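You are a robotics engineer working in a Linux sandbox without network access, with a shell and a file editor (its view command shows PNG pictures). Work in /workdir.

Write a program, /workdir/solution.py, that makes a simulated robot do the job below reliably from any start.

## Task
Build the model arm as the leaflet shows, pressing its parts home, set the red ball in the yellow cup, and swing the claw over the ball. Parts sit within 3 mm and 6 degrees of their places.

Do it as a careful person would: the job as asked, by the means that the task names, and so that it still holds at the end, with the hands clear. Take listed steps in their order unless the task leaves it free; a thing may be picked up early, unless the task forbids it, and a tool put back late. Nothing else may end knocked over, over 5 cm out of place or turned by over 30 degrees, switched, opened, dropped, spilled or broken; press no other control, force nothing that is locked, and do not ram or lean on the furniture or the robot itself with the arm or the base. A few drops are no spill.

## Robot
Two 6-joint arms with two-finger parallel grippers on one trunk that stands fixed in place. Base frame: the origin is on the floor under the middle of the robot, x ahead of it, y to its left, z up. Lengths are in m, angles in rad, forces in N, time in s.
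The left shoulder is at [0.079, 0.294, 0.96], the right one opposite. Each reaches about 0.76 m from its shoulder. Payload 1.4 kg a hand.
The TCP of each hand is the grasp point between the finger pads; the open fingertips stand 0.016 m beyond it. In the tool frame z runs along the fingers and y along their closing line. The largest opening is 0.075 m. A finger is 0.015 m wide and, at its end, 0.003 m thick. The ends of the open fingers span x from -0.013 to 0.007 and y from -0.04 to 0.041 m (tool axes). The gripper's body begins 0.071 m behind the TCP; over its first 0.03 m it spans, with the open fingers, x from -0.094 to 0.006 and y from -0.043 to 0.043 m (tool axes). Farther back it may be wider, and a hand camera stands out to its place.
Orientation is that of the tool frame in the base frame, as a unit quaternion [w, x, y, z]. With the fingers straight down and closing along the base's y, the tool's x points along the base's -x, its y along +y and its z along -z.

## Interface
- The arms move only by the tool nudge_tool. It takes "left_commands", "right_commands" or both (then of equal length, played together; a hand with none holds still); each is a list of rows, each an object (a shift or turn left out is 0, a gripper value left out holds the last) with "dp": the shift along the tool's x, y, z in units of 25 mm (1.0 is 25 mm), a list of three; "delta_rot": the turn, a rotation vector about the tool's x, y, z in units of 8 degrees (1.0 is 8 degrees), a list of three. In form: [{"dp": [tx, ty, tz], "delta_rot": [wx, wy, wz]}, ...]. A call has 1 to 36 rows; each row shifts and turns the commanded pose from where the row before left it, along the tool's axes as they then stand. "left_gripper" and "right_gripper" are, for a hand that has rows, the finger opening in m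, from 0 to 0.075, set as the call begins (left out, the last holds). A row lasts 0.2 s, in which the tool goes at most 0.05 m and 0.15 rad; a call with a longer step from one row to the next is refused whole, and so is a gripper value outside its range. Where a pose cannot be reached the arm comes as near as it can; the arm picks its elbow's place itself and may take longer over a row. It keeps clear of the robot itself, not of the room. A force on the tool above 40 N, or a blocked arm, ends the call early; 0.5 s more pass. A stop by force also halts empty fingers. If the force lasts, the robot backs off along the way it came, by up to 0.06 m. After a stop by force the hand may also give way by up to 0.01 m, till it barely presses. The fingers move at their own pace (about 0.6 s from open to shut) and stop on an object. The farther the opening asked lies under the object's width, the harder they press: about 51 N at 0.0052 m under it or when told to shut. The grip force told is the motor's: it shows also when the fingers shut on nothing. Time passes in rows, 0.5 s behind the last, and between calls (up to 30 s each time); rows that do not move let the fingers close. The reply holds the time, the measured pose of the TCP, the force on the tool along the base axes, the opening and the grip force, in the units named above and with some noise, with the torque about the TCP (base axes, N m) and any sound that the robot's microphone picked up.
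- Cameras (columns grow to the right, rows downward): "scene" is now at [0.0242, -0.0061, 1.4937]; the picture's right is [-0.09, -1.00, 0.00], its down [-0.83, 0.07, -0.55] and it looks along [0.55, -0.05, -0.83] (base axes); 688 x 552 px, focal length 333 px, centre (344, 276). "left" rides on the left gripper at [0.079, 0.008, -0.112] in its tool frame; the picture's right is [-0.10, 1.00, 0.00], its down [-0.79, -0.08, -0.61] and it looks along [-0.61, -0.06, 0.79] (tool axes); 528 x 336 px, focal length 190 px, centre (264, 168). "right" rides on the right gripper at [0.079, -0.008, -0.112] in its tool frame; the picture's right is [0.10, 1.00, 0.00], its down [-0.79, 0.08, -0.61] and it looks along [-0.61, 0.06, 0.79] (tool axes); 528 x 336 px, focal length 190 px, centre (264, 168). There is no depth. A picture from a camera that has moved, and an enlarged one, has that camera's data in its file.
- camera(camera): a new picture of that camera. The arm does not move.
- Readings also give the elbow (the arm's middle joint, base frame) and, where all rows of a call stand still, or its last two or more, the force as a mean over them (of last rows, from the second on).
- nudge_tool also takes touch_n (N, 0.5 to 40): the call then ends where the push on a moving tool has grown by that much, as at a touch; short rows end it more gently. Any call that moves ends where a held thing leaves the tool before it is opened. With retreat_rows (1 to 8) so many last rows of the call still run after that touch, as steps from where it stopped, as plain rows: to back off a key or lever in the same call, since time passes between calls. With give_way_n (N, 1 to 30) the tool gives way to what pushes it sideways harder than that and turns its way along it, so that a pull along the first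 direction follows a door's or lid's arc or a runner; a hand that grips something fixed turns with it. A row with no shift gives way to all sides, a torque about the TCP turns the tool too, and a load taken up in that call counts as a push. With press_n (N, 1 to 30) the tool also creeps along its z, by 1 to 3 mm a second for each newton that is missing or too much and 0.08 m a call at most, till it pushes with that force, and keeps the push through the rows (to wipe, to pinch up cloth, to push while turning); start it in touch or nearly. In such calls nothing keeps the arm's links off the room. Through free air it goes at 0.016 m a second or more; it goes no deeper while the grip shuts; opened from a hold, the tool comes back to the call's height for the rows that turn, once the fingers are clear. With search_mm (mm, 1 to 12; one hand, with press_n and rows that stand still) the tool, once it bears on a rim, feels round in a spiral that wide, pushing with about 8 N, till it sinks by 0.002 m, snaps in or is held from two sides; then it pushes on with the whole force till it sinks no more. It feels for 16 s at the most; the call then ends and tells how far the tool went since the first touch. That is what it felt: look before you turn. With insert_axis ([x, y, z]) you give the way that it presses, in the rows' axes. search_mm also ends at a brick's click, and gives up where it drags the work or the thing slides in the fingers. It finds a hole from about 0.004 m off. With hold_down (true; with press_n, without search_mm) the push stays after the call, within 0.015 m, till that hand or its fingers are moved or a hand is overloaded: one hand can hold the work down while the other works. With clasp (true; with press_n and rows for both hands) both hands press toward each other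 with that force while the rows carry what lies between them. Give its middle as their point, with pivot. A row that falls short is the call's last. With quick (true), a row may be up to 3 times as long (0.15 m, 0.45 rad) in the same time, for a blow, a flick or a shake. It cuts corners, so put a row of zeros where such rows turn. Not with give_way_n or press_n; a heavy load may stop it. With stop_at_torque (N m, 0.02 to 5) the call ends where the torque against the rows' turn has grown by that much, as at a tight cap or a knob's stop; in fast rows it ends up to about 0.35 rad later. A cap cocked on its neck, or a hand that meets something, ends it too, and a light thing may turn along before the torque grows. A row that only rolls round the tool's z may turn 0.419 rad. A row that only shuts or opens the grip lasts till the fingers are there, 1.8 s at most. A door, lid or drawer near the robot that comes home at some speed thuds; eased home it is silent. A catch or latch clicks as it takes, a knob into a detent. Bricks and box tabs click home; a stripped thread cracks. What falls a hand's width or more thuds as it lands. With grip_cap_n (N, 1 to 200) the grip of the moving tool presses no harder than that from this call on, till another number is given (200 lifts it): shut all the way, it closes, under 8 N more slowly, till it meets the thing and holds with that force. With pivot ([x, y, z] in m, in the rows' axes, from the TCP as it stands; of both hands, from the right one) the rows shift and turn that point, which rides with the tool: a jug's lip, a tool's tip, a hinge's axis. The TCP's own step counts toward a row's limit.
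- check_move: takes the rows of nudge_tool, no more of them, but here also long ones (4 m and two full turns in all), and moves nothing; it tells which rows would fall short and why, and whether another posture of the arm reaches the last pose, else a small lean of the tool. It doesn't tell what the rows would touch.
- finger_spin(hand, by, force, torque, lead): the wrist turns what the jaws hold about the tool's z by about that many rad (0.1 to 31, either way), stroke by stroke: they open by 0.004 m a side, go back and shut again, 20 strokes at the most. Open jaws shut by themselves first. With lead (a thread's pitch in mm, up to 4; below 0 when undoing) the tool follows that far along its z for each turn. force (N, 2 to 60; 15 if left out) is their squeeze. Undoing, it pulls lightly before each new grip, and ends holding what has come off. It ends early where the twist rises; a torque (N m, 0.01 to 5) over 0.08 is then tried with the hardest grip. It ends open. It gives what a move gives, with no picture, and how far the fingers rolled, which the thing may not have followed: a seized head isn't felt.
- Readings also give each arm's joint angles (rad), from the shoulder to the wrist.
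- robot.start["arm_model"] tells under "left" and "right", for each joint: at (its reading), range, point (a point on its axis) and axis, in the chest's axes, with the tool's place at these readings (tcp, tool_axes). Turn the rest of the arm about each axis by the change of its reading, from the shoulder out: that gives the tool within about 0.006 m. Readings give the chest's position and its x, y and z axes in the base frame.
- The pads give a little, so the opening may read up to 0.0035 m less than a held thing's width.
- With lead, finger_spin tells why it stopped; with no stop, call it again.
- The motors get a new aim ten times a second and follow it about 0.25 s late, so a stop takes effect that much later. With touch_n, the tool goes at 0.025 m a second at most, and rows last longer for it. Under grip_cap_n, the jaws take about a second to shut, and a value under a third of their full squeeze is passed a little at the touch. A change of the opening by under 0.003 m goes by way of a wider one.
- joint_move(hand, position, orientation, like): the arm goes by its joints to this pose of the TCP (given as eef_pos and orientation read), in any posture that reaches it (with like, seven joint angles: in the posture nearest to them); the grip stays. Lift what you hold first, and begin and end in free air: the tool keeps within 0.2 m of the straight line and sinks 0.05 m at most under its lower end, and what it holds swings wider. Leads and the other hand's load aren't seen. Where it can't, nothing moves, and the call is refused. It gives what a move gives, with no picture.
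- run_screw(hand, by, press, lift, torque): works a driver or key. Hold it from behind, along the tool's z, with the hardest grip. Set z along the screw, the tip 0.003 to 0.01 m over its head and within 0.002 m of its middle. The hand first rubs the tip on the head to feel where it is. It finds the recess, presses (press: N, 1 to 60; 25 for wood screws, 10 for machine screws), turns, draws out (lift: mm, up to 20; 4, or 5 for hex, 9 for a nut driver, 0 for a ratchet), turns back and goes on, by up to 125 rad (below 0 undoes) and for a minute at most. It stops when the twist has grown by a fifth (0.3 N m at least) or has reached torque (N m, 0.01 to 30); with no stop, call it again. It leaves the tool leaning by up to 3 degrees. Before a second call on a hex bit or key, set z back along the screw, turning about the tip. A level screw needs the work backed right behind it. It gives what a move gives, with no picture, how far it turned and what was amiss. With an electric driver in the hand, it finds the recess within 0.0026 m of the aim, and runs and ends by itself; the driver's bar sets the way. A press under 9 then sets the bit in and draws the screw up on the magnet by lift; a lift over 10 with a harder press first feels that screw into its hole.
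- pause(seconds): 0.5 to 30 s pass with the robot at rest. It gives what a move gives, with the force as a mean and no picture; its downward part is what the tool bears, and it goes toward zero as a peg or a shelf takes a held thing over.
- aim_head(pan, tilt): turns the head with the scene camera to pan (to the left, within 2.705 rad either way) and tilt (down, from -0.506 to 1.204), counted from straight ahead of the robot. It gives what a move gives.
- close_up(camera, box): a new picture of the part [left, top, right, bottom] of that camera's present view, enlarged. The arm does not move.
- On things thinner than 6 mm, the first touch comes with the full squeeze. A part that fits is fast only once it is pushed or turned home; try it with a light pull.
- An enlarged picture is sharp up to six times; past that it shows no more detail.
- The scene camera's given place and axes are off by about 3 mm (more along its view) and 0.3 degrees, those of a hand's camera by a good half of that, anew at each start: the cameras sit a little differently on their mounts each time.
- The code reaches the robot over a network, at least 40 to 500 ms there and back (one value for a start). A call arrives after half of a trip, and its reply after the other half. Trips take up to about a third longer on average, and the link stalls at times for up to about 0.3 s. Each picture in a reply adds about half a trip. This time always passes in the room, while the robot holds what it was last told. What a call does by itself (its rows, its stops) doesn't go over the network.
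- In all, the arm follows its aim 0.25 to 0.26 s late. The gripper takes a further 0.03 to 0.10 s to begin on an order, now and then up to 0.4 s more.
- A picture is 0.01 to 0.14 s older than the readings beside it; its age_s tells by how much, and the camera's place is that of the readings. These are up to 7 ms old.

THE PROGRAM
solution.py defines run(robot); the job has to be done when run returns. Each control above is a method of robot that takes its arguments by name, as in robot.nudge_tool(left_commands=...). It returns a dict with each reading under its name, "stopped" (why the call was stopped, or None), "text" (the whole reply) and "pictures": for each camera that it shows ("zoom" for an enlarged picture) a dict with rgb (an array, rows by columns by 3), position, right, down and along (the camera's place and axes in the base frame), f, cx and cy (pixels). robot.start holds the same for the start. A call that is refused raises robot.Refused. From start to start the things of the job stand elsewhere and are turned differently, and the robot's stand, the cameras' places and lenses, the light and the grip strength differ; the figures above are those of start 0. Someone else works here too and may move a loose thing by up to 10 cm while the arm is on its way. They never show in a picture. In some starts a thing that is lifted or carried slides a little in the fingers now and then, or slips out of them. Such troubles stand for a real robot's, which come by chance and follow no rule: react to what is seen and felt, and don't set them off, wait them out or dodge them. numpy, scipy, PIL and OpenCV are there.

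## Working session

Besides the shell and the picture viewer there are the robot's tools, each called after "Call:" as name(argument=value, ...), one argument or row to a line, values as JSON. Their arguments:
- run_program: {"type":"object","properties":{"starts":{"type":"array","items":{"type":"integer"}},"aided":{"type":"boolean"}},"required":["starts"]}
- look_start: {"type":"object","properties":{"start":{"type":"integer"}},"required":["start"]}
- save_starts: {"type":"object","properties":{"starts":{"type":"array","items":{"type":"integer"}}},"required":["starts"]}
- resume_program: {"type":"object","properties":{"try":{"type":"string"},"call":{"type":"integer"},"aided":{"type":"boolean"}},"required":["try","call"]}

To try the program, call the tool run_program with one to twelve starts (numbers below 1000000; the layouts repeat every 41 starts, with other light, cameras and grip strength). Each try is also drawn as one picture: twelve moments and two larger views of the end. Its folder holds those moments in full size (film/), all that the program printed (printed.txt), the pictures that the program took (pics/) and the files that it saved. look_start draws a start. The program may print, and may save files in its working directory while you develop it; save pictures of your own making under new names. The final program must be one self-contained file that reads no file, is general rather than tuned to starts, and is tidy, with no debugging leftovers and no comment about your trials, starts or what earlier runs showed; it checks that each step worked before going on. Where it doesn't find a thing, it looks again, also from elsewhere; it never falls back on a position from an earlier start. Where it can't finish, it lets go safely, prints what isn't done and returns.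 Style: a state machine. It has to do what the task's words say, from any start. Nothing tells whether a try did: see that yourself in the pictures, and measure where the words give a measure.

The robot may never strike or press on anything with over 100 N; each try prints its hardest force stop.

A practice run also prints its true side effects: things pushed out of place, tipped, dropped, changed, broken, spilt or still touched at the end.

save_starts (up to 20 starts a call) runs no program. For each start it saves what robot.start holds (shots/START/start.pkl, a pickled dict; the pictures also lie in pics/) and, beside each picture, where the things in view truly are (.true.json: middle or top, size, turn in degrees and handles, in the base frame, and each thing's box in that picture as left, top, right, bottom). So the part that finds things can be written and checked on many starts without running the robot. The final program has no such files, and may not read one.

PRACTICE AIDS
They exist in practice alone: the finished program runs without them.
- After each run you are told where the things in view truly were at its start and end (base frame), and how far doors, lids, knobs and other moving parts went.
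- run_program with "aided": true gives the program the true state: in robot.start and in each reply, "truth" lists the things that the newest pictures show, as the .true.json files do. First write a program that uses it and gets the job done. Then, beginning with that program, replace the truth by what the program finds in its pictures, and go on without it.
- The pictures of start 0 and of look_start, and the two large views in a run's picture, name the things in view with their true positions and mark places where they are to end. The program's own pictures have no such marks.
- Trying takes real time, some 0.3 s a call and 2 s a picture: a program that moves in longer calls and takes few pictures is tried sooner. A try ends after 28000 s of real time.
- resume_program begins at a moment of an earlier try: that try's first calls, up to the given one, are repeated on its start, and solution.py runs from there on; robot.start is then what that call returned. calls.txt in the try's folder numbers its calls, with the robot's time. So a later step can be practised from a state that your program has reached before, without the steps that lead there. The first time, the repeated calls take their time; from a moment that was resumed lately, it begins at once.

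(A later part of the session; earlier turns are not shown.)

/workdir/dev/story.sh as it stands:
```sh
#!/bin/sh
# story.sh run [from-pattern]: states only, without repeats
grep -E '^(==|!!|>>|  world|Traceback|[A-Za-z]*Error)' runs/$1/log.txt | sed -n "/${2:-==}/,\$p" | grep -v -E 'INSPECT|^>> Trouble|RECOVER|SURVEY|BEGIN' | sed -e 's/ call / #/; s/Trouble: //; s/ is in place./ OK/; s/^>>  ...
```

```bash
cd /workdir; ls; wc -l src/*.py; sh dev/story.sh 028_start30 | tail -80
```

```text
__pycache__
bak
dev
mk.sh
pics
runs
shots
solution.py
src
start0
tab.py
tab2.py
    88 src/a_geometry.py
   187 src/b_shapes.py
   319 src/c_parts.py
   304 src/d_vision.py
    90 src/e_kinematics.py
   263 src/f_arm.py
    82 src/g_world.py
   328 src/h_survey.py
   222 src/i_plan.py
   453 src/j_skills.py
   345 src/k_routes.py
   166 src/l_job.py
  2847 total
== 822 #453 PICK green R(331,-67,-0)t0/g45 c0.1 route 0.3
== 856 #463 MOUNT green R(433,-213,151)t1/g45 c0.3 route 0.3
   ok green motor OK
== 884 #477 PICK jaw R(496,-7,14)t12/g42L c3.6 route 7.0
== 923 #488 MOUNT jaw R(384,-108,151)t62/g42 c1.3 route 1.3
!! the jaw does not show in the right hand
  world leaf(627,72,132) boar(444,184,33) ball(441,-412,26) jaw(373,21,15) missing [] swing 19.7
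== 941 #502 STAGE jaw R(443,119,32)t25/g42 c0.0 route 0.0
!! the jaw does not show as it was seen
  world leaf(627,72,132) boar(444,184,33) ball(441,-412,26) jaw(373,21,15) jaw(445,92,17) missing [] swing 19.7
== 984 #528 PICK jaw L(449,114,14)t21/g42 c0.1 route 1.9
== 1034 #539 MOUNT jaw L(385,-108,151)t38/g42 c0.7 route 0.7
   ok left jaw OK
== 1062 #559 PICK jaw L(365,42,19)t12/g25L c2.1 route 8.3
== 1109 #570 HAND_OVER jaw L(406,0,130)t48/g19 c0.0 R(406,0,130)t40/g42 c0.0 route 4.8
== 1146 #589 MOUNT jaw R(409,-100,151)t9/g42 c0.0 route 0.1
   ok right jaw OK
== 1170 #606 PICK ball R(441,-412,-0)t10/g70 c0.0 route 1.5
== 1188 #616 MOUNT ball R(451,-96,32)t10/g62 c1.7 route 1.7
   ok ball OK
== 1211 #630 SWING  R(439,-232,135)t10/g38 c0.1 route 0.2
== 1276 #669 VERIFY  
  world leaf(627,72,132) boar(443,184,33) missing [] swing -44.6
== 1282 #680 SWING  R(421,-362,135)t10/g38 c0.1 route 0.2
!! the right arm was stopped: out of reach
  world leaf(627,72,132) boar(443,184,33) missing [] swing -5.1
  world leaf(627,72,132) boar(362,290,33) ball(507,-175,26) missing [] swing -5.1
   (x1 repeats)
== 1354 #721 PICK ball R(507,-175,-0)t0/g70 c0.1 route 0.1
!! the right hand stays 23 mm short of the ball
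  world leaf(627,72,132) boar(362,290,33) ball(507,-175,24) missing [] swing -5.1
== 1391 #746 EXAMINE  
  world leaf(627,72,132) boar(362,290,33) ball(506,-175,26) missing [] swing -5.1
== 1402 #752 PICK ball R(506,-175,-0)t10/g70 c0.1 route 1.2
!! the right hand stays 34 mm short of the ball
  world leaf(627,72,132) boar(362,290,33) ball(508,-175,24) missing [] swing -5.1
== 1431 #777 EXAMINE  
  world leaf(627,72,132) boar(362,290,33) ball(506,-175,26) missing [] swing -5.1
== 1443 #783 PICK ball R(506,-175,-0)t10/g70 c0.1 route 2.2
!! the right hand stays 29 mm short of the ball
  world leaf(627,72,132) boar(362,290,33) ball(503,-174,24) missing [] swing -5.1
== 1472 #808 EXAMINE  
  world leaf(627,72,132) boar(362,290,33) ball(501,-175,26) missing [] swing -5.1
== 1483 #814 PICK ball L(501,-175,-0)t50/g70 c0.8 route 3.0
!! the ball does not show as it was seen
  world leaf(627,72,132) boar(362,290,33) ball(501,-173,26) missing [] swing -5.1
== 1514 #833 EXAMINE  
  world leaf(627,72,132) boar(362,290,33) ball(501,-174,26) missing [] swing -5.1
== 1525 #839 PICK ball R(501,-174,-0)t20/g70 c0.1 route 3.4
== 1550 #854 MOUNT ball R(439,-219,31)t19/g70 c0.0 route 0.0
   ok ball OK
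== 1577 #875 SWING   route inf
!! there is no way to swing the claw
  world leaf(627,72,132) boar(362,290,33) missing [] swing -5.1
== 1586 #888 SWING   route inf
!! there is no way to swing the claw
  world leaf(627,72,132) boar(362,290,33) missing [] swing -5.1
== 1586 #897 SWING   route inf
!! there is no way to swing the claw
  world leaf(627,72,132) boar(362,290,33) missing [] swing -5.1
== 1586 #906 SWING   route inf
!! there is no way to swing the claw
  world leaf(627,72,132) boar(362,290,33) missing [] swing -5.1
== 1586 #915 SWING   route inf
!! there is no way to swing the claw
  world leaf(627,72,132) boar(362,290,33) missing [] swing -5.1
== 1586 #924 SWING   route inf
!! there is no way to swing the claw
  world leaf(627,72,132) boar(362,290,33) missing [] swing -5.1
== 1586 #933 SWING   route inf
!! there is no way to swing the claw
  world leaf(627,72,132) boar(362,290,33) missing [] swing -5.1
== 1586 #942 SWING   route inf
!! there is no way to swing the claw
  world leaf(627,72,132) boar(362,290,33) missing [] swing -5.1
== 1586 #951 SWING   route inf
!! there is no way to swing the claw
== 1586 #951 GIVE_UP  
>> Not done: swinging the claw.
>> calls 951, time 1586, cpu 422
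```

```bash
cd /workdir; cat src/l_job.py
```

```text
# ---------------------------------------------------------------------------------------------
# The job, as a state machine
# ---------------------------------------------------------------------------------------------

class Job:
    """Each state is a method that does its work and gives the next state."""

    MOST_TROUBLES, MOST_MOVES = 8, 24

    def __init__(self, robot):
        self.robot, self.world = robot, World()
        self.hands = [Hand(robot, side, self.world) for side in ("left", "right")]
        for hand, partner in zip(self.hands, self.hands[::-1]):
            hand.partner = partner
        self.part, self.route, self.step = None, None, None
        self.misgivings, self.troubles, self.moves, self.searches, self.sought = {}, 0, 0, 0, []

    def run(self):
        state = State.BEGIN
        while state is not State.DONE:
            try:
                state = getattr(self, state.name.lower())()
            except (Trouble, self.robot.Refused) as trouble:
                print(f"Trouble: {trouble}.")
                self.troubles += 1
                state = State.RECOVER if self.troubles <= self.MOST_TROUBLES else State.GIVE_UP

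    def hand_for(self, hold):
        hold.arm.partner.park()
        return hold.arm

    def look_at_desk(self):
        for hand in self.hands:
            hand.park()
        view = View(self.robot.camera(camera="scene")["pictures"]["scene"])
        views = [View(self.robot.close_up(camera="scene", box=box.tolist())["pictures"]["zoom"])
                 for box in tiles(view, DESK, self.world.floor)]
        Finder(views, self.world, DESK).survey()

    def missing_parts(self):
        return [name for name in self.world.missing() if KINDS[name].holds]

    def begin(self):
        for hand in self.hands:
            hand.jump(PARKED)
            hand.parked = True
        self.robot.aim_head(pan=-0.04, tilt=0.98)
        return State.SURVEY

    def survey(self):
        self.look_at_desk()
        if self.part in self.world.loose and self.part.middle[2] < self.world.floor + 0.055:
            return State.EXAMINE
        return State.SEARCH if set(self.missing_parts()) - set(self.sought) else State.CHOOSE

    def look_over(self, spot, reach):
        hand = min((hand for hand in self.hands if not hand.load), key=lambda hand: norm(hand.chain.points[0] - spot))
        hand.look_over(np.r_[spot[:2], self.world.floor], (1.2, -1.2, 0.0)[self.searches % 3], reach)

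    def examine(self):
        """Forget how the part that gave trouble was taken to lie, and find it anew from close by."""
        part, self.part = self.part, None
        self.world.loose.remove(part)
        for _ in range(2):
            if part.name in self.missing_parts():
                self.look_over(part.middle, 0.09)
                self.searches += 1
        if part.name not in self.missing_parts():
            return State.CHOOSE
        self.world.refuted.append(part.middle)
        return State.SURVEY

    def search(self):
        """Look for missing parts with the hands: over the board, over the base and beyond their ends."""
        plates, self.sought = [body.middle for body in self.world.bodies() if body.name in PLATES], self.missing_parts()
        middle, along = np.mean(plates, axis=0), unit(plates[0] - plates[-1] + 1e-6 * EY)
        for way_along in (0.06, 0.28, -0.16, -0.38, 0.5):
            if self.missing_parts():
                self.look_over(middle + way_along * along, 0.17)
        self.searches += 1
        return State.CHOOSE

    def choose(self):
        world, self.moves, self.part = self.world, self.moves + 1, None
        if self.moves > self.MOST_MOVES:
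            return State.GIVE_UP
        if not world.to_do():
            self.route = swing_route(world, self.hands, 0.0, self.misgivings)
            return State.SWING if abs(world.swing()) > SWING_SLACK else State.VERIFY
        self.step = world.to_do()[0]
        if not any(body.name == self.step.kind for body in world.loose + world.carried):
            self.sought, world.refuted, world.least_score = [], [], 0.4
            raise Trouble(f"the {self.step.name} is not to be found")
        self.part, self.route = next_route(world, self.hands, self.misgivings)
        if not self.route.state:
            raise Trouble(f"there is no way to bring the {self.step.name} to its place")
        return self.route.state

    def pick(self):
        self.hand_for(*self.route.holds).pick(self.part, *self.route.holds)
        return State.CHOOSE

    def stage(self):
        self.hand_for(*self.route.holds).lay_down(*self.route.holds)
        return State.CHOOSE

    def hand_over(self):
        give, take = self.route.holds
        self.hand_for(give).partner.take_over(give, take)
        return State.CHOOSE

    def mount(self):
        self.hand_for(*self.route.holds).fit_part(self.step, *self.route.holds)
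        return State.INSPECT

    def inspect(self):
        self.route.holds[0].arm.inspect(self.step)
        print(f"The {self.step.name} is in place.")
        self.misgivings, self.troubles, self.moves, self.world.least_score = {}, 0, 0, 0.5
        return State.CHOOSE

    def swing(self):
        if not self.route.state:
            raise Trouble("there is no way to swing the claw")
        self.hand_for(self.route.holds[0]).push_boom(self.route.holds[0], self.route.angle)
        return State.CHOOSE

    def verify(self):
        """With the hands clear, see from the head that all is in place and that the claw is over the ball."""
        self.look_at_desk()
        if self.world.to_do() or abs(self.world.swing()) > 2 * SWING_SLACK:
            return State.CHOOSE
        print(f"The model is built, and the claw stands {abs(self.world.swing()) / DEG:.1f} degrees off the cup.")
        for name in self.world.unseen:
            print(f"Not confirmed: the {name} does not show on its seat.")
        return State.DONE

    def recover(self):
        for hold in self.route.holds if self.route else ():
            grasp = hold.arm.grasp if hold.grasp.taken else hold.grasp
            for key in ((hold.arm, grasp), (hold.arm, grasp.width)):
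                self.misgivings[key] = self.misgivings.get(key, 0) + 1.0
        self.route = None
        for hand in self.hands:
            hand.withdraw()
        return State.SURVEY

    def give_up(self):
        """Put down what is held, draw the hands back and tell what is left."""
        for hand in self.hands:
            with contextlib.suppress(Trouble, self.robot.Refused):
                hand.withdraw()
            for looking in (True, False, False):
                with contextlib.suppress(Trouble, self.robot.Refused):
                    if hand.load:
                        router = Router(self.world, self.hands, hand.load, self.step, {})
                        for hold in router.from_hand(hand, router.anywhere).holds:
                            hand.lay_down(hold, looking)
            with contextlib.suppress(Trouble, self.robot.Refused):
                hand.park()
        print("Not done: " + ", ".join([step.name for step in self.world.to_do()] + ["swinging the claw"]) + ".")
        return State.DONE


def run(robot):
    Job(robot).run()
```

```bash
cd /workdir; cat src/j_skills.py
```

```text
# ---------------------------------------------------------------------------------------------
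# What a hand can do
# ---------------------------------------------------------------------------------------------

PARKED = np.array([-1.02, 0.31, 1.51, 1.33, 1.57, -1.02])
ROUGH = np.r_[1.3 * MM, 1.3 * MM, 1.3 * MM, 2.5 * DEG, 2.5 * DEG, 2.5 * DEG]
FINE = np.r_[0.55 * MM, 0.55 * MM, 0.1 * MM, 1.8 * DEG, 1.8 * DEG, 1.0 * DEG]
SLIDES = [np.r_[x * MM, 0, z * MM, EY * turn * DEG]
          for turn, x, z in itertools.product((0, -6, 6, -13, 13, -21, 21, -30, 30), (0, -5, 5), (0, 5, 10))]
SWING_SLACK = 0.5 * DEG
FEELERS = np.array([(0, 0, 0), (0, 0, 0), (1, 0, 0), (-1, 0, 0), (0, 1, 0), (0, -1, 0)]) * 1.5 * MM


def locate(view, bodies, others, centre, scatter):
    """The fit of bodies whose place in a picture is uncertain by scatter."""
    lever, prior = centre - view.eye, np.linalg.inv(scatter)
    fit = Fit([view], bodies, others, centre, prior, (12, 7, 4, 3))
    if fit.match < 0.7:
        blur = 3.5 * np.sqrt(np.linalg.eigvalsh(scatter[:3, :3])[-1]) / norm(lever)
        turn = search_turn(view, bodies, others, np.clip(blur, 2.5 * DEG, 9 * DEG))
        second = Fit([view], bodies, others, centre, prior, (20, 12, 7, 4, 3), np.r_[np.cross(turn, lever), turn])
        fit = second if second.match > fit.match + 0.02 else fit
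    return fit


def around(point, radius):
    return point + radius * np.array([EX, -EX, EY, -EY])


class Hand(Arm):
    """An arm that sees and handles the things of a world."""

    def __init__(self, robot, hand, world):
        super().__init__(robot, hand)
        self.world, self.partner = world, None
        self.parked, self.gape = False, 0.075
        self.grasp, self.first_grip, self.load_match, self.seat_error = None, None, 1.0, np.eye(4)

    def other_arm(self):
        other = self.partner
        return [] if other.parked else other.bodies(other.q, other.opening) + ([other.held] if other.load else [])

    def blinds(self):
        """What of the robot can hide things from this hand's camera."""
        return gripper(self.T, self.opening, FINGER)[:3] + [body for body in self.other_arm() if body.name not in KINDS]

    def travel(self, goal, opening=None):
        self.parked = False
        q = self.attainable(self.chain.solve(goal)[0]) if goal.ndim == 2 else goal
        self.follow(way(self, q, self.world.scene(extra=self.other_arm())), opening)

    def park(self):
        if not self.parked:
            self.travel(PARKED)
            self.jump(PARKED)
            self.parked = True

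    def first_free(self, poses, opening):
        """The first of some poses that is within reach and clear of things, or else the last."""
        scene = self.world.scene()
        return next((T for T in poses if self.chain.solve(T)[1] > 0.04 and scene.hand_clearance(T, opening) > 8 * MM),
                    poses[-1])

    def look(self, points, margin):
        """A picture from the hand, enlarged to show the points."""
        camera, middle = self.camera, points.mean(0)
        camera.T = self.T @ self.mount
        pixels = np.clip(camera.project(points), 0, camera.size)
        margin += 2 * np.sqrt(np.trace(self.scatter(middle)[:3, :3]))
        margin *= camera.f / norm(middle - camera.eye)
        size = np.clip(((np.ptp(pixels, axis=0) + 2 * margin) / camera.size).max(), 1 / 3, 0.85) * camera.size
        corner = np.clip((pixels.min(0) + pixels.max(0) - size) / 2, 0, camera.size - size)
        return self.picture(np.r_[corner, corner + size])

    def find_self(self, view, bodies, centre, least=60):
        """Correct where the hand is taken to be, by known bodies in its picture. Tells if enough of them is in view."""
        bodies = [body for body in bodies if body.name != "leaflet"]
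        others = [body for body in self.world.bodies() if body not in bodies] + self.blinds()
        others += [self.held] if self.load else []
        if len(Outline(view, bodies, others)) < least:
            return False
        scatter = self.scatter(centre)
        fit = locate(view, bodies, others, centre, scatter)
        surprise = fit.step @ np.linalg.solve(scatter + np.linalg.inv(spread(2, 1)), fit.step)
        if fit.match < 0.3 or surprise > 30:
            self.forget()
            raise Trouble(f"the {self.hand} camera does not show things where they were seen")
        self.correct(inverse(fit.motion) @ self.T, centre, np.linalg.inv(fit.information))
        view.T = self.T @ self.mount
        return True

    def find_part(self, part, known=False):
        """Look at a loose part and its surroundings, and correct its pose: little, if it is known from close by."""
        view = self.look(skin(part), 30 * MM)
        self.find_self(view, self.world.bodies(), part.middle)
        others = self.blinds() + self.world.bodies(part)
        if colours(view, part, others)[2] < 0.25:
            return
        fit = Fit([view], [part], others, part.middle, spread((1.2, 1.2, 0.7), (0.7, 0.7, 1.2)), (12, 7, 4, 3))
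        if not known or fit.match < 0.42:
            free = locate(view, [part], others, part.middle, np.linalg.inv(spread((3, 3, 1), (1.5, 1.5, 4))))
            fit = free if free.match > fit.match + 0.03 or (free.count > 100 and free.match > 0.7) else fit
        found = part.at(fit.motion @ part.T)
        if fit.match * (1 if known or fit.match > 0.6 else novelty(view, found, others)) < 0.42:
            raise Trouble(f"the {part.name} does not show as it was seen")
        part.T = found.T
        if norm(fit.step[:3]) > 10 * MM:
            raise Trouble(f"the {part.name} lies {norm(fit.step[:3]) / MM:.0f} mm from where it was seen")

    def find_load(self, view):
        """Correct how the load lies in the fingers. That it has slid, and more so turned, needs good evidence."""
        T, others, play = self.T, self.blinds() + self.world.bodies(), self.grasp.play

        def fitted(grip, shift, turn, start=np.zeros(6)):
            held = self.load.at(T @ grip)
            fit = Fit([view], [held], others, T[:3, 3], spread((shift, 2, shift), (1, turn, play), T[:3, :3]),
                      (12, 7, 4, 3), np.r_[T[:3, :3] @ start[:3], T[:3, :3] @ start[3:]])
            return fit.match, inverse(T) @ fit.motion @ held.T

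        match, self.grip = fitted(self.first_grip, 1.3, 1.5, gap(np.eye(4), self.grip @ inverse(self.first_grip)))
        needed, before = match + 0.13, self.grip
        slides = [np.r_[unit(self.mount[:3, 3]) * nearer * MM, 0, 0, 0] for nearer in (3, -3)]
        if match < min(0.6, self.load_match - 0.1):
            slides += [np.r_[0, 0, 0, EZ * share * play * DEG] for share in (-2, 2, -4, 4) if play > 1] + SLIDES
        for slide in slides:
            turn = norm(slide[3:])
            if needed + turn < 0.95:
                slid, grip = fitted(pose(slide[:3], rot(slide[3:])) @ before, 4, 3 if turn else 1.5)
                if slid > max(needed + turn, 0.45):
                    match, needed, self.grip, self.first_grip = slid, slid - turn + 0.03, grip, grip
        self.load_match = match

    def look_at_load(self, place=None, needed=True):
        """A picture of the load near the fingers, and of a place; the grip is corrected by it."""
        if self.has_lost_load():
            raise Trouble(f"the {self.load.name} has left the {self.hand} hand")
        points = skin(self.held)
        points = np.r_[points[np.linalg.norm(points - self.T[:3, 3], axis=1) < 0.075], around(self.T[:3, 3], 0.02)]
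        view = self.look(points if place is None else np.r_[points, around(place, 0.035)], 15 * MM)
        self.find_load(view)
        if needed and not self.sees_load():
            raise Trouble(f"the {self.load.name} does not show in the {self.hand} hand")
        return view

    def check_grip(self):
        """Look at a part just taken. The pads centre it, so if it shows aside, the camera sits off its place."""
        self.look_at_load(needed=False)
        if self.load_match > 0.55 and self.grasp.play == 1:
            back = pose(-0.7 * EY * apply(self.grip, self.grasp.T[:3, 3])[1])
            self.mount, self.grip = back @ self.mount, back @ self.grip

    def find_model(self, view, centre, pushed=False):
        """Correct the hand's pose and the turntable's angle by a picture of the model.

        Without the base in view only one of them can be told: the angle, if the turntable has just been pushed.
        The base's rows of holes can mislead, so it is not believed against all that stands on the turntable.
        """
        world, belief = self.world, (self.error, self.doubt)
        tower, axis = world.tower(), world.model["turntable"].T[:3, 3]
        fixed = [body for body in world.model.values() if body not in tower[1:]]
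        if self.find_self(view, fixed, centre, 200) or pushed:
            others = [body for body in world.bodies() if body not in tower] + ([self.held] if self.load else [])
            fit = Fit([view], tower, others + self.blinds(), axis, spread(0.01, (0.01, 0.01, 3)), (24, 12, 7, 4, 3))
            if fit.match > 0.3:
                world.turn_tower(fit.motion)
            if fit.match > 0.27 or fit.count < 150 or pushed:
                return
            self.believe(*belief)
            view.T = self.T @ self.mount
        self.find_self(view, world.model.values(), centre)

    def find_seat(self, step):
        """Look at the load over its seat, and give the pose of that seat."""
        world = self.world
        seat, parent = world.seat(step), world.model[step.parent]
        view = self.look_at_load(seat[:3, 3])
        self.find_model(view, seat[:3, 3])
        if parent in world.tower():
            fit = Fit([view], [parent], self.blinds() + [self.held] + world.bodies(parent), seat[:3, 3],
                      spread(1.5, (0.5, 0.5, 0.7)), (12, 7, 4, 3))
            if fit.count > 40 and fit.match < 0.3:
                raise Trouble(f"the {step.parent} does not show where it was")
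            self.seat_error = fit.motion if fit.count > 40 else self.seat_error
        seat = self.seat_error @ world.seat(step)
        if len(KINDS[step.kind].turns) > 1:
            seat = seat @ flat_pose(0, 0, 0, yaw_of(inverse(seat) @ self.held.T))
        return seat

    def shut_on(self, part, grasp):
        """The fingers centre and square the part; along the pads it stays as they found it."""
        off = gap(np.eye(4), inverse(part.T @ grasp.T) @ self.T) * (1, 0, 1, 0, 1, 0)
        if norm(off[:3]) > 8 * MM:
            raise Trouble(f"the {self.hand} hand stays {norm(off[:3]) / MM:.0f} mm short of the {part.name}")
        self.play([self.aim], 0.0)
        if self.opening < 2 * MM:
            self.world.refuted.append(part.middle)
        if not -6 * MM < self.opening - grasp.width < 4 * MM:
            raise Trouble(f"the {self.hand} fingers shut to {self.opening / MM:.0f} mm on the {part.name}")
        self.load, self.grasp, self.load_match = part, grasp, 1.0
        self.grip = self.first_grip = inverse(grasp.T @ pose(off[:3], rot(off[3:])))

    def sees_load(self):
        return self.load_match >= 0.25

    def has_lost_load(self):
        return self.load is not None and self.opening < self.grasp.width - 7 * MM

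    def let_go(self, gape):
        self.play([self.aim], gape)
        self.load, self.gape = None, gape

    def pick(self, part, hold):
        part.T, tool, self.gape = hold.part, inverse(hold.part) @ hold.T, hold.gape
        self.travel(self.first_free([outer(hold.T, share) for share in (2.2, 1.6, 1.0)], hold.gape), hold.gape)
        self.find_part(part)
        for share, within in ((0.6, ROUGH * (1.3, 1.3, 3, 1, 1, 1)), (0.0, ROUGH)):
            self.go(outer(part.T @ tool, share), 0.008 + 0.012 * share)
            self.find_part(part, known=True)
            self.trim(outer(part.T @ tool, share), within)
        self.shut_on(part, hold.grasp)
        self.world.loose.remove(part)
        self.world.carried.append(part)
        up = raised(self.T, 12 * MM)
        above = self.first_free([raised(up, 0.03), raised(up, 0.015), outer(up, 0.6)], self.opening)
        self.follow(np.r_[self.line(up, 0.004), self.line(above, 0.012, up)])
        self.check_grip()

    def hover(self, T, least, target=None):
        """Carry the load to above a pose of the tool, and a little aside if it would hide a target from there."""
        def shows(tool):
            self.camera.T = tool @ self.mount
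            blinds = gripper(tool, self.opening, FINGER)[:3] + [self.load.at(tool @ self.grip)]
            return len(Outline(self.camera, [target], blinds)) > 90

        poses = [raised(T, least + more) for more in (0.03, 0.018, 0.008, 0)]
        if target and not shows(poses[0]):
            aside = [tool @ pose(EY * side) for tool in poses[:2] for side in (0.03, -0.03, 0.045, -0.045)]
            poses = list(filter(shows, aside)) + poses
        self.travel(self.first_free(poses, self.opening))

    def lay_down(self, hold, looking=True):
        part, place = self.load, hold.part[:3, 3]
        self.hover(hold.T, 12 * MM)
        for height in (7 * MM, 0.0):
            if looking:
                self.find_self(self.look_at_load(place, needed=False), self.world.bodies(), place)
            goal = raised(hold.T @ inverse(self.grip @ hold.grasp.T), height)
            self.go(goal, 0.006)
            self.trim(goal, ROUGH * (2, 2, 1, 1, 1, 2), 2)
        self.press(raised(self.T, -1.5 * MM), place, 1.0)
        part.T = shifted(hold.part, (self.T[:3, 3] - goal[:3, 3]) * (1, 1, 0))
        self.relax(rows=2)
        self.let_go(hold.gape)
        self.world.carried.remove(part)
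        self.world.loose.append(part)
        self.go(outer(self.T))
        self.find_part(part)

    def take_over(self, give, take):
        """Take the load out of the other hand."""
        giver = self.partner
        giver.travel(give.T)
        giver.look_at_load()
        part, self.gape = giver.load, take.gape
        part.T = giver.held.T
        self.travel(backed(part.T @ take.grasp.T, 0.06), take.gape)
        scatter = self.scatter(part.middle) + giver.scatter(part.middle) + np.linalg.inv(spread(2, 1))
        for back in (0.04, 0.018, 0.0, 0.0):
            view = self.look(skin(part), 20 * MM + 2 * np.sqrt(scatter[0, 0]))
            fit = locate(view, [part], self.blinds(), part.middle, scatter)
            if fit.match < 0.35:
                raise Trouble(f"the {part.name} does not show in the other hand")
            part.T = fit.motion @ part.T
            scatter = np.linalg.inv(spread(2, 1.2)) + (scatter if fit.match < 0.6 else np.linalg.inv(fit.information))
            goal = backed(part.T @ take.grasp.T, back)
            if norm(gap(self.T, goal)[:3]) > 6 * MM:
                self.go(goal, 0.008)
            if back < 0.03:
                self.trim(goal, ROUGH, 2)
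            if norm(gap(self.T, goal)[:3]) > 12 * MM:
                raise Trouble(f"the {self.hand} hand is held up on its way to the {part.name}")
        self.shut_on(part, take.grasp)
        giver.relax(rows=2)
        giver.let_go(give.gape)
        giver.go(backed(giver.T, 0.05), 0.008)
        giver.park()
        self.check_grip()

    def align(self, step, feeler):
        """Hover with the holes of the load over their pegs; gives the pose of the seat."""
        within = FINE * (1, 1, 1, 1, 1, 8 if len(KINDS[step.kind].turns) > 1 else 1)
        for _ in range(5):
            seat = shifted(self.find_seat(step), feeler)
            goal, local = raised(seat, step.travel) @ inverse(self.grip), self.grip[:3, 3]
            far = self.held.T[2, 3] > seat[2, 3] + step.travel + 10 * MM or norm(gap(self.T, goal)[3:]) > 6 * DEG
            if far:
                lower = self.chain.forward(self.dropped(self.chain.solve(goal)[0], local,
                                                        seat[2, 3] + step.travel + 6 * MM))
                self.go(lower, 0.008)
                if self.T[2, 3] > lower[2, 3] + 7 * MM:
                    raise Trouble(f"the {step.name} is held up on its way down")
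            elif self.line_up(goal, local, within) < 1.5 * MM:
                break
        return seat

    def height_over(self, seat):
        return self.held.T[2, 3] - seat[2, 3]

    def find_pegs(self, step, seat):
        """Let the load down, and wiggle it if it stands on its pegs. Tells if they have gone into its holes."""
        landing = self.dropped(self.q, self.grip[:3, 3], seat[2, 3] + step.travel - 2 * MM)
        entry = raised(seat, step.travel - 4 * MM) @ inverse(self.grip)
        for force, radius in ((1.0, 0), (3.0, 0), (3.0, 1.2 * MM), (3.0, 2.4 * MM)):
            if radius:
                self.wiggle(entry, seat[:3, 3], min(force, step.force), radius)
            else:
                self.lean(landing, seat[:3, 3], min(force, step.force))
            if self.snapped or self.height_over(seat) < max(step.travel - 4.5 * MM, 3 * MM):
                return True
        return False

    def press_home(self, step, seat):
        """Press the load down its pegs, ever harder. Tells if it snapped in and stays so, or came down all the way."""
        force = 2.0
        while force <= step.force and not self.snapped:
            before = self.height_over(seat)
            self.press(raised(seat, max(before - 5 * MM, 0)) @ inverse(self.grip), seat[:3, 3], force)
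            force += 2.0 * (before - self.height_over(seat) < 1.5 * MM)
        down = self.height_over(seat) < 1.5 * MM
        self.relax(rows=2)
        return self.snapped or (down and not step.snaps)

    def grip_anew(self, seat, gape):
        """Let a load that is on its pegs settle, and take it again: higher, if the fingertips may keep it up."""
        low = lowest(FINGER, self.T) < self.held.T[2, 3] + 5 * MM
        self.play([self.aim], gape)
        if low:
            self.go(raised(self.T, 3 * MM), 0.004)
        self.play([self.aim], 0.0)
        self.grip = self.first_grip = inverse(self.T) @ seat

    def is_fast(self):
        """Try the load with a light pull."""
        before = self.T[2, 3]
        self.go(raised(self.T, 7 * MM), 0.004)
        risen = self.T[2, 3] - before
        self.relax(rows=2)
        return risen < 2.5 * MM

    def fit_part(self, step, hold):
        """Press the load home on its seat, feeling round it if it stands on its pegs."""
        self.seat_error, self.snapped = np.eye(4), False
        self.hover(hold.T, step.travel + 12 * MM, self.world.model[step.parent])
        for feeler in FEELERS:
            seat = self.align(step, feeler)
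            if self.find_pegs(step, seat) and self.press_home(step, seat):
                break
            self.relax()
            seat = self.find_seat(step)
            off = norm(gap(seat, self.held.T)[:3])
            if off < 2.2 * MM and not step.snaps:
                break
            if off < 4.5 * MM:
                self.grip_anew(seat, hold.gape)
                if self.press_home(step, seat) or (step.snaps and self.is_fast()):
                    break
            self.go(raised(self.T, step.travel + 6 * MM - self.height_over(seat)), 0.005)
        else:
            raise Trouble(f"the {step.name} does not go home")
        part = self.load
        self.let_go(hold.gape)
        self.world.carried.remove(part)
        part.T = self.world.seat(step)
        self.world.model[step.name] = part
        self.go(outer(self.T), 0.008)

    def inspect(self, step):
        """Look at a part that has been let go. One that stands proud of its seat counts as loose again."""
        world, part = self.world, self.world.model[step.name]
        view = self.look(skin(part)[np.linalg.norm(skin(part) - self.T[:3, 3], axis=1) < 0.15], 25 * MM)
        self.find_model(view, part.middle)
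        fits = [Fit([view], [part], self.blinds() + world.bodies(part), part.T[:3, 3], spread((2, 2, 4), 2),
                    (12, 7, 4, 3), np.r_[EZ * lift * MM, 0, 0, 0]) for lift in (0, 5, 10)]
        fit = max(fits, key=lambda fit: fit.match + 0.12 * (fit is fits[0]))
        if fit.match < 0.25:
            raise Trouble(f"the {step.name} does not show on its seat")
        if fit.step[2] > 3.5 * MM and not step.snaps:
            part.T = fit.motion @ part.T
            world.loose.append(world.model.pop(step.name))
            raise Trouble(f"the {step.name} stands {fit.step[2] / MM:.0f} mm above its seat")

    def push_boom(self, hold, end):
        """Straddle the boom with open fingers and push it round to an angle."""
        world, boom = self.world, self.world.model["boom"]

        def straddling(angle, aside=0.0):
            across = EY * aside * np.sign(hold.grasp.T[1, 1])
            return world.imagined(swing=angle).model["boom"].T @ hold.grasp.T @ pose(across)

        def check():
            view = self.look(np.r_[around(apply(boom.T, (0.1, 0, 0)), 0.07), [world.model["base"].middle]], 20 * MM)
            self.find_model(view, self.T[:3, 3], pushed=side != 0)
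            self.find_self(view, world.model.values(), self.T[:3, 3])

        self.gape, play = hold.gape, (hold.gape - hold.grasp.width) / 2
        lead, side = -2 * MM, 0
        self.travel(self.first_free([outer(hold.T, share) for share in (1.6, 1.0)], hold.gape), hold.gape)
        for share in (0.5, 0.0):
            check()
            self.go(outer(straddling(world.swing()), share), 0.008)
        for _ in range(16):
            check()
            now = world.swing()
            if abs(end - now) < SWING_SLACK:
                break
            lead = lead + 0.1 * abs(end - now) if side == np.sign(end - now) and abs(end - now) < 3 * DEG else -2 * MM
            side = np.sign(end - now)
            goal = now + np.clip(end - now, -14 * DEG, 14 * DEG)
            poses = [straddling(angle, side * (play + min(lead, 6 * MM)))
                     for angle in np.linspace(now, goal, int(abs(goal - now) / (2 * DEG)) + 2)]
            self.follow(self.chain.solve(np.array(poses))[0])
            world.turn_tower(world.imagined(swing=goal).model["boom"].T @ inverse(boom.T))
        self.go(straddling(world.swing()), 0.004)
        self.go(outer(straddling(world.swing())), 0.008)

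    def look_over(self, spot, roll, reach):
        """Search the desk round a spot for what is missing, from close by and with the hand rolled by an angle."""
        heading = rot(EZ * np.arctan2(*(spot - self.chain.points[0])[1::-1]))
        poses = [pose(spot + heading @ (-back, 0, height), heading @ rot(EY * (np.pi - tilt * DEG)) @ rot(EZ * roll))
                 for height in (0.21, 0.27) for back, tilt in ((0, 0), (0.03, 5), (0.06, 15), (0.1, 25), (0.16, 36))]
        scene = self.world.scene()
        poses = [T for T in poses if self.chain.solve(T)[1] > 0.06 and scene.hand_clearance(T, 0.075) > 0.025]
        if poses:
            self.partner.park()
            self.travel(poses[0], 0.075)
            self.find_self(self.look(around(spot, 0.15), 0.0), self.world.bodies(), spot)
            region = spot[[0, 0, 1, 1]] + reach * np.array([-1, 1.4, -1, 1])
            views = [self.picture(box) for box in tiles(self.camera, region, self.world.floor)]
            Finder(views, self.world, region, self.blinds()).find_missing()

    def withdraw(self):
        """Get clear of whatever the hand was at."""
        if self.has_lost_load():
            self.world.carried.remove(self.load)
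            self.load = None
        if self.parked:
            return
        if not self.load:
            self.relax(max(self.gape, self.opening), 4)
        ways = [raised(self.T, 0.035), raised(self.T, 0.015)] if self.load else [outer(self.T), backed(self.T, 0.03)]
        for T in ways:
            if self.chain.solve(T)[1] > -0.05:
                return self.go(T, 0.008)
```

```bash
cd /workdir; cat src/k_routes.py
```

```text
# ---------------------------------------------------------------------------------------------
# Routes of a part to its seat: straight there, by a free spot, or from hand to hand
# ---------------------------------------------------------------------------------------------

class State(enum.Enum):
    (BEGIN, SURVEY, EXAMINE, SEARCH, CHOOSE, PICK, STAGE, HAND_OVER, MOUNT, INSPECT, SWING, VERIFY, RECOVER, GIVE_UP,
     DONE) = range(15)


class Route:
    """What is to be done next with a part: the state, the holds that it needs, and the cost of all the way."""

    def __init__(self, cost=np.inf, state=None, *holds, angle=None):
        self.cost, self.state, self.holds, self.angle = cost, state, holds, angle


def cheapest(routes):
    return min(routes, key=lambda route: route.cost, default=Route())


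class Router:
    """Plans for one part and one seat. A clasp is a pair of an arm and a grasp."""

    STAGING, PASSING = 3.0, 4.0

    def __init__(self, world, arms, part, step, misgivings, bold=False):
        self.world, self.arms, self.part, self.step, self.misgivings = world, arms, part, step, misgivings
        self.bold = bold
        self.kind, self.scene = KINDS[part.name], world.scene(without=part)
        self.clasps = list(itertools.product(arms, self.kind.holds))

    def holds(self, clasps, T, manner, rise=12 * MM):
        found = {clasp: best_hold(*clasp, self.kind, T, self.scene, manner, rise) for clasp in clasps}
        return {clasp: hold for clasp, hold in found.items() if hold}

    def price(self, clasp):
        """The cost of a clasp, with that of the troubles that it and its like have had."""
        arm, grasp = clasp
        return grasp.cost + self.misgivings.get(clasp, 0) + self.misgivings.get((arm, grasp.width), 0)

    def mounts(self, clasps):
        """For each clasp that can press the part home, the route that does so."""
        def cost(hold):
            shut = min(map(beside.clearance, gripper(hold.T, hold.grasp.width)[:2]))
            return hold.cost + 2 * squeeze_cost(shut, -2 * MM) + hold.grasp.taken * hold.grasp.cost

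        seat = self.world.seat(self.step)
        beside = Scene([body for name, body in self.world.model.items() if name != self.step.parent])
        beside = beside.narrowed(seat[2, 3] + 4 * MM)
        holds = self.holds([clasp for clasp in clasps if clasp[1].fits], seat, FITTING[self.bold],
                           self.step.travel + 12 * MM)
        return {clasp: Route(cost(hold), State.MOUNT, hold) for clasp, hold in holds.items() if cost(hold) < np.inf}

    def ground(self):
        """Maps of the desk: the height of what would bear the part, and the distance from things in its way."""
        world = self.world
        plates = [body for body in world.bodies() if body.name in PLATES]
        heights = np.where(world.bare, world.floor, 0.0)
        paint(heights, np.concatenate([rim(plate, 0) for plate in plates]), world.floor)
        for plate in plates:
            paint(heights, rim(plate, 3 * MM), 0.0)
            paint(heights, rim(plate, -4 * MM), plate.T[2, 3] + PLATES[plate.name][1])
        free = np.ones(heights.shape, np.uint8)
        for points, low, high in zip(self.scene.skins, self.scene.low, self.scene.high):
            if low[2] < world.floor + 0.05 and high[2] > world.floor + 9 * MM and norm(high - low) < 0.33:
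                paint(free, np.concatenate([points[:, :3] + points[:, 3:] * way for way in (EX, -EX, EY, -EY)]), 0)
        level = cv2.morphologyEx(heights, cv2.MORPH_GRADIENT, np.ones((3, 3))) == 0
        return heights * level, cv2.distanceTransform(free, cv2.DIST_L2, 3) * CELL

    def spots(self, rests):
        """Poses in which the part would rest on the board, on the base or on bare desk, with a cost for each."""
        heights, room = self.ground()
        board = next((body.T for body in self.world.loose if body.name == "board"), self.world.model["base"].T)
        stride, turn = (3, 10) if self.kind.shape.radius > 0.1 else (5, 20 * len(self.kind.turns))
        grid = DESK_GRID[8:-24:stride, 50:-10:stride].reshape(-1, 2)
        places, costs = [], []
        for rest, yaw in itertools.product(rests, yaw_of(board) + np.arange(0, 360, turn) * DEG):
            feet = skin(self.part.at(flat_pose(0, 0, 0, yaw) @ rest))
            feet = np.unique(np.rint(feet[feet[:, 2] < 0.03, :2] / (2 * CELL)), axis=0) * 2 * CELL
            cells = tuple(np.clip(desk_cells(grid[:, None] + feet), 0, np.array(room.shape) - 1).T)
            low, high, spare = heights[cells].min(0), heights[cells].max(0), room[cells].min(0)
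            good = (low > 0) & (high == low) & (spare > 4 * MM)
            places += [flat_pose(*xy, z, yaw) @ rest for xy, z in zip(grid[good], low[good])]
            costs += list(30 * np.abs(low[good] - board[2, 3]) + np.maximum(1 - spare[good] / 0.045, 0))
        return np.reshape(places, (-1, 4, 4)), np.array(costs)

    def staged(self, firsts, onward):
        """The cheapest route that lays the part down from one clasp and takes it up in another.

        firsts and onward give the cost of the way to and from each clasp.
        """
        def table(costs):
            return np.array([cost + np.min([reach_cost(arm.chain, places @ (turn @ grasp.T))
                                            for turn in self.kind.turns], axis=0)
                             for (arm, grasp), cost in costs.items()])

        def best_at(costs, bounds, T, manner):
            best = Route()
            for bound, clasp in sorted(zip(bounds, costs), key=lambda pair: pair[0])[:8]:
                hold = bound < best.cost - 0.2 and best_hold(*clasp, self.kind, T, self.scene, manner)
                best = cheapest([best, Route(costs[clasp] + hold.cost, None, hold)]) if hold else best
            return best

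        if not firsts or not onward:
            return Route()
        places, extra = self.spots(self.kind.rests[:self.kind.steady])
        putting, taking = table(firsts), table(onward)
        bounds = self.STAGING + extra + putting.min(0) + taking.min(0)
        best, tried = Route(), []
        for index in np.argsort(bounds):
            T = places[index]
            if bounds[index] >= best.cost - 0.3 or len(tried) > (15 if best.state else 80):
                break
            if any(np.abs((T - other) * (0.04, 0.04, 0.04, 1)).max() < 0.026 for other in tried) \
                    or self.scene.clearance(self.part.at(raised(T, 10 * MM))) < (4 if self.bold else 8) * MM:
                continue
            tried.append(T)
            take = best_at(onward, taking[:, index], T, TAKING[False])
            put = best_at(firsts, putting[:, index], T, LAYING[self.bold]) if take.holds else take
            best = cheapest([best, Route(self.STAGING + extra[index] + put.cost + take.cost, State.STAGE, *put.holds)])
        return best

    def anywhere(self, firsts):
        """The route that only puts the part down, however it then comes to lie."""
        (arm, grasp), = firsts
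        rests = [self.kind.shape.resting(grasp.T[:3, :3] @ rot(EY * tilt * DEG) @ -EZ) for tilt in (0, -25, 25)]
        rests = [raised(rest, max(2 * MM - apply(rest @ grasp.T, 18 * MM * EZ)[2], 0)) for rest in rests]
        places, costs = self.spots(rests + self.kind.rests[:self.kind.steady])
        costs += reach_cost(arm.chain, places @ grasp.T) + 100 * (places @ np.r_[self.kind.shape.middle, 1])[:, 2]
        for T in places[np.argsort(costs)[:3000:10]]:
            hold = (self.scene.clearance(self.part.at(raised(T, 20 * MM))) > 19 * MM
                    and best_hold(arm, grasp, self.kind, T, self.scene, LAYING[True]))
            if hold:
                return Route(hold.cost, State.STAGE, hold)
        return Route()

    def meetings(self):
        """Poses of the part in the air between the arms."""
        ahead = np.mean([body.T[0, 3] for body in self.world.bodies() if body.name in PLATES])
        turns = Rotation.random(1200, random_state=0).as_matrix()
        return np.array([pose((ahead - back, side, self.world.floor + height), turn)
                         for back, side, height in ((0.04, 0.0, 0.13), (0.05, 0.07, 0.16), (0.08, 0.0, 0.22))
                         for turn in turns])

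    def get_along(self, giving, taking):
        """The cost of two grippers passing each other on one part."""
        key = (giving, taking)
        if key not in self.kind.pairs:
            part = [self.part.at(np.eye(4))]
            gapes = [grasp.width + 2 * spare for grasp, spare in zip(key, PASSING_GAPS)]
            least = np.inf
            for mover, other in ((1, 0), (0, 1)):
                there = Scene(gripper(key[other].T, key[other].width))
                for back in (0, 0.02, 0.05):
                    T = backed(key[mover].T, back)
                    if least > 3 * MM:
                        least = min(least, there.hand_clearance(T, gapes[mover]))
                    if least > 3 * MM and not giving.taken and Scene(part).hand_clearance(T, gapes[mover]) < 1 * MM:
                        least = 0
            self.kind.pairs[key] = squeeze_cost(least / 3, 1 * MM)
        return self.kind.pairs[key]

    def passes(self, clasps, onward):
        """For each clasp, the cheapest route that hands the part to the other arm."""
        def arms_clear(give, take):
            postures = [hold.arm.chain.solve(hold.T)[0] for hold in (give, take)]
            giver = Scene(give.arm.bodies(postures[0], give.gape))
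            return (min(giver.arm_clearance(take.arm.chain, postures[1]), giver.hand_clearance(take.T, take.gape) * 5,
                        self.scene.clearance(self.part.at(give.part)) - 10 * MM,
                        *(self.scene.hand_clearance(hold.T, hold.gape) for hold in (give, take)),
                        *(self.scene.arm_clearance(hold.arm.chain, q) for hold, q in zip((give, take), postures)))
                    > 12 * MM)

        def in_air(arm, grasp):
            return reach_cost(arm.chain, places @ grasp.T, least=0.02 if grasp.taken else 0.12) \
                + np.where(arm.chain.solve(backed(places @ grasp.T, 0.06))[1] > 0.03, 0, np.inf)

        places = self.meetings()
        taking = {clasp: cost + in_air(*clasp) for clasp, cost in onward.items()}
        routes = {}
        for giver, grasp in clasps:
            takers = [clasp for clasp in taking if clasp[0] is not giver]
            giving, best = takers and in_air(giver, grasp), Route()
            for clasp in sorted(takers, key=lambda clasp: (giving + taking[clasp]).min()):
                costs = self.PASSING + giving + taking[clasp]
                costs += self.get_along(grasp, clasp[1]) if costs.min() < best.cost - 0.3 else np.inf
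                for index in np.argsort(costs)[:12]:
                    if costs[index] >= best.cost:
                        break
                    holds = [Hold(arm, each, places[index], places[index] @ each.T, gape=each.width + 2 * spare)
                             for (arm, each), spare in zip(((giver, grasp), clasp), PASSING_GAPS)]
                    best = Route(costs[index], State.HAND_OVER, *holds) if arms_clear(*holds) else best
            if best.state:
                routes[giver, grasp] = best
        return routes

    def costs_of(self, routes):
        return {clasp: route.cost + self.price(clasp) for clasp, route in routes.items() if not clasp[1].taken}

    def from_above(self):
        """The clasps that suit the part when it has been laid down."""
        return [clasp for clasp in self.clasps
                if any((rest @ clasp[1].T)[2, 2] < -0.75 for rest in self.kind.rests[:self.kind.steady])]

    def onward(self, firsts):
        """The cheapest route from any of some clasps, each with the cost of getting it."""
        def joined(routes):
            return [Route(firsts[clasp] + route.cost, route.state, *route.holds)
                    for clasp, route in routes.items() if clasp in firsts]

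        mounts = self.mounts(firsts)
        best = cheapest(joined(mounts))
        floor = min(firsts.values(), default=np.inf)
        if best.cost > floor + self.STAGING + 1:
            mounts = self.costs_of({**mounts, **self.mounts(clasp for clasp in self.clasps if clasp not in firsts)})
            best = cheapest([best, self.staged(firsts, mounts)])
            if best.cost > floor + self.PASSING + 5 and mounts:
                best = cheapest([best] + joined(self.passes(firsts, mounts)))
            if best.cost > floor + self.STAGING + self.PASSING + 6 and mounts:
                best = cheapest([best, self.staged(firsts, self.costs_of(self.passes(self.from_above(), mounts)))])
        return best

    def aside(self, firsts):
        """The route that lays the part where it can best be fetched when its turn comes."""
        mounts = self.costs_of(self.mounts(self.clasps))
        costs = {clasp: 15 + self.price(clasp) for clasp in self.from_above()}
        if self.part.name == "jaw":
            costs.update(self.costs_of(self.passes(costs, mounts)))
        return self.staged(firsts, {**costs, **mounts})

    def picks(self):
        """For each clasp that can take the part where it lies, the hold."""
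        return self.holds(self.clasps, self.part.T, TAKING[self.bold])

    def from_rest(self, picks, plan):
        """The route that begins with picking the part up."""
        best = plan({clasp: hold.cost + self.price(clasp) for clasp, hold in picks.items()})
        if not best.state:
            return best
        return Route(best.cost, State.PICK, picks[best.holds[0].arm, best.holds[0].grasp])

    def from_hand(self, arm, plan):
        """The route of the part as it really lies in the fingers.

        A grasp that has failed is rather changed, and a part that does not show in the hand is just put down.
        """
        doubt = 7 * self.misgivings.get((arm, arm.grasp), 0) ** 2
        firsts = {(arm, Grasp(inverse(arm.grip), arm.grasp.width, doubt, arm.grasp.fits, taken=True)): 0.0}
        route = plan(firsts) if arm.sees_load() else Route()
        if not route.state and arm.sees_load():
            self.bold = True
            route = plan(firsts)
        if route.cost < 30:
            return route
        down = self.anywhere(firsts)
        return down if down.state else route


SWINGS = np.array([54, 42, 31, 20]) * DEG


def ease_of_pick(world, arms, part):
    """The cost of the easiest way to take a part where it lies, with the claw swung wherever that helps."""
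    kind, best = KINDS[part.name], np.inf
    worlds = [world] + [world.imagined(swing=angle) for angle in SWINGS[-2:] if "boom" in world.model]
    for bold, scene in itertools.product((False, True), [each.scene(without=part) for each in worlds]):
        for arm, grasp in sorted(itertools.product(arms, kind.holds), key=lambda clasp: clasp[1].cost):
            price = grasp.cost + 3 * bold
            hold = price < best - 1 and best_hold(arm, grasp, kind, part.T, scene, TAKING[bold])
            best = min(best, price + hold.cost) if hold else best
    return best


def swing_route(world, arms, target, misgivings):
    """The push on the boom that brings it nearest to an angle."""
    kind, best = KINDS["boom"], Route()
    angles = np.linspace(world.swing(), target, int(abs(target - world.swing()) / (10 * DEG)) + 2)
    worlds = [world.imagined(swing=angle) for angle in angles]
    scenes = [each.scene(without=each.model["boom"]) for each in worlds]
    for arm, grasp in sorted(itertools.product(arms, BOOM_PUSHES), key=lambda clasp: clasp[1].cost):
        price = grasp.cost + misgivings.get((arm, grasp), 0) + misgivings.get((arm, grasp.width), 0)
        holds = (best_hold(arm, grasp, kind, each.model["boom"].T, scene, FITTING[False])
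                 for each, scene in zip(worlds, scenes))
        holds = list(itertools.takewhile(bool, holds)) if price < best.cost else []
        if len(holds) > 1:
            holds[0].gape = min(hold.gape for hold in holds)
            cost = price + max(hold.cost for hold in holds) + 2 * (len(angles) - len(holds))
            best = cheapest([best, Route(cost, State.SWING, holds[0], angle=angles[len(holds) - 1])])
    return best


def fetching(world, arms, misgivings, bold):
    """The part for the next step that is easiest to bring there, and its route.

    The route is a swing of the claw if that makes it much easier; the claw stays well away from the cup.
    """
    def easiest(world):
        routers = [Router(world, arms, part, step, misgivings, bold) for part in world.loose if part.name == step.kind]
        return min(((router.part, router.from_rest(router.picks(), router.onward)) for router in routers),
                   key=lambda pair: pair[1].cost)

    step = world.to_do()[0]
    part, route = easiest(world)
    if "boom" in world.model and route.cost > 4:
        costs = {angle: easiest(world.imagined(swing=angle))[1].cost + abs(angle - world.swing())
                 for angle in SWINGS if abs(angle - world.swing()) > 6 * DEG}
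        for angle in sorted(costs, key=costs.get):
            swing = swing_route(world, arms, angle, misgivings) if costs[angle] < route.cost - 1.2 else Route()
            if swing.angle == angle or (swing.state and not route.state):
                return part, Route(costs[angle], swing.state, *swing.holds, angle=swing.angle)
    return part, route


def next_route(world, arms, misgivings):
    """The part to be moved next, and its route."""
    steps = world.to_do()

    def early(part):
        """A part that the next step would bury is first laid aside."""
        index = max(i for i, step in enumerate(steps) if step.kind == part.name)
        return Router(world.imagined(steps[:index]), arms, part, steps[index], misgivings)

    for arm in arms:
        if arm.load:
            router = Router(world, arms, arm.load, steps[0], misgivings)
            if arm.load.name == steps[0].kind:
                return arm.load, router.from_hand(arm, router.onward)
            router = early(arm.load)
            return arm.load, router.from_hand(arm, router.aside)
    after = world.imagined(steps[:1])
    for part in world.loose:
        if KINDS[part.name].holds and part.name != steps[0].kind:
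            later = ease_of_pick(after, arms, part) if norm(part.middle - world.seat(steps[0])[:3, 3]) < 0.3 else 0
            if later > 4 and later > ease_of_pick(world, arms, part) + 2:
                router = early(part)
                for bold in (False, True):
                    picks = Router(world, arms, part, steps[0], misgivings, bold).picks()
                    route = router.from_rest(picks, router.aside)
                    if route.state:
                        return part, route
    part, route = fetching(world, arms, misgivings, False)
    if route.cost > 16:
        bolder = fetching(world, arms, misgivings, True)
        return bolder if bolder[1].cost < route.cost - 4 else (part, route)
    return part, route
```

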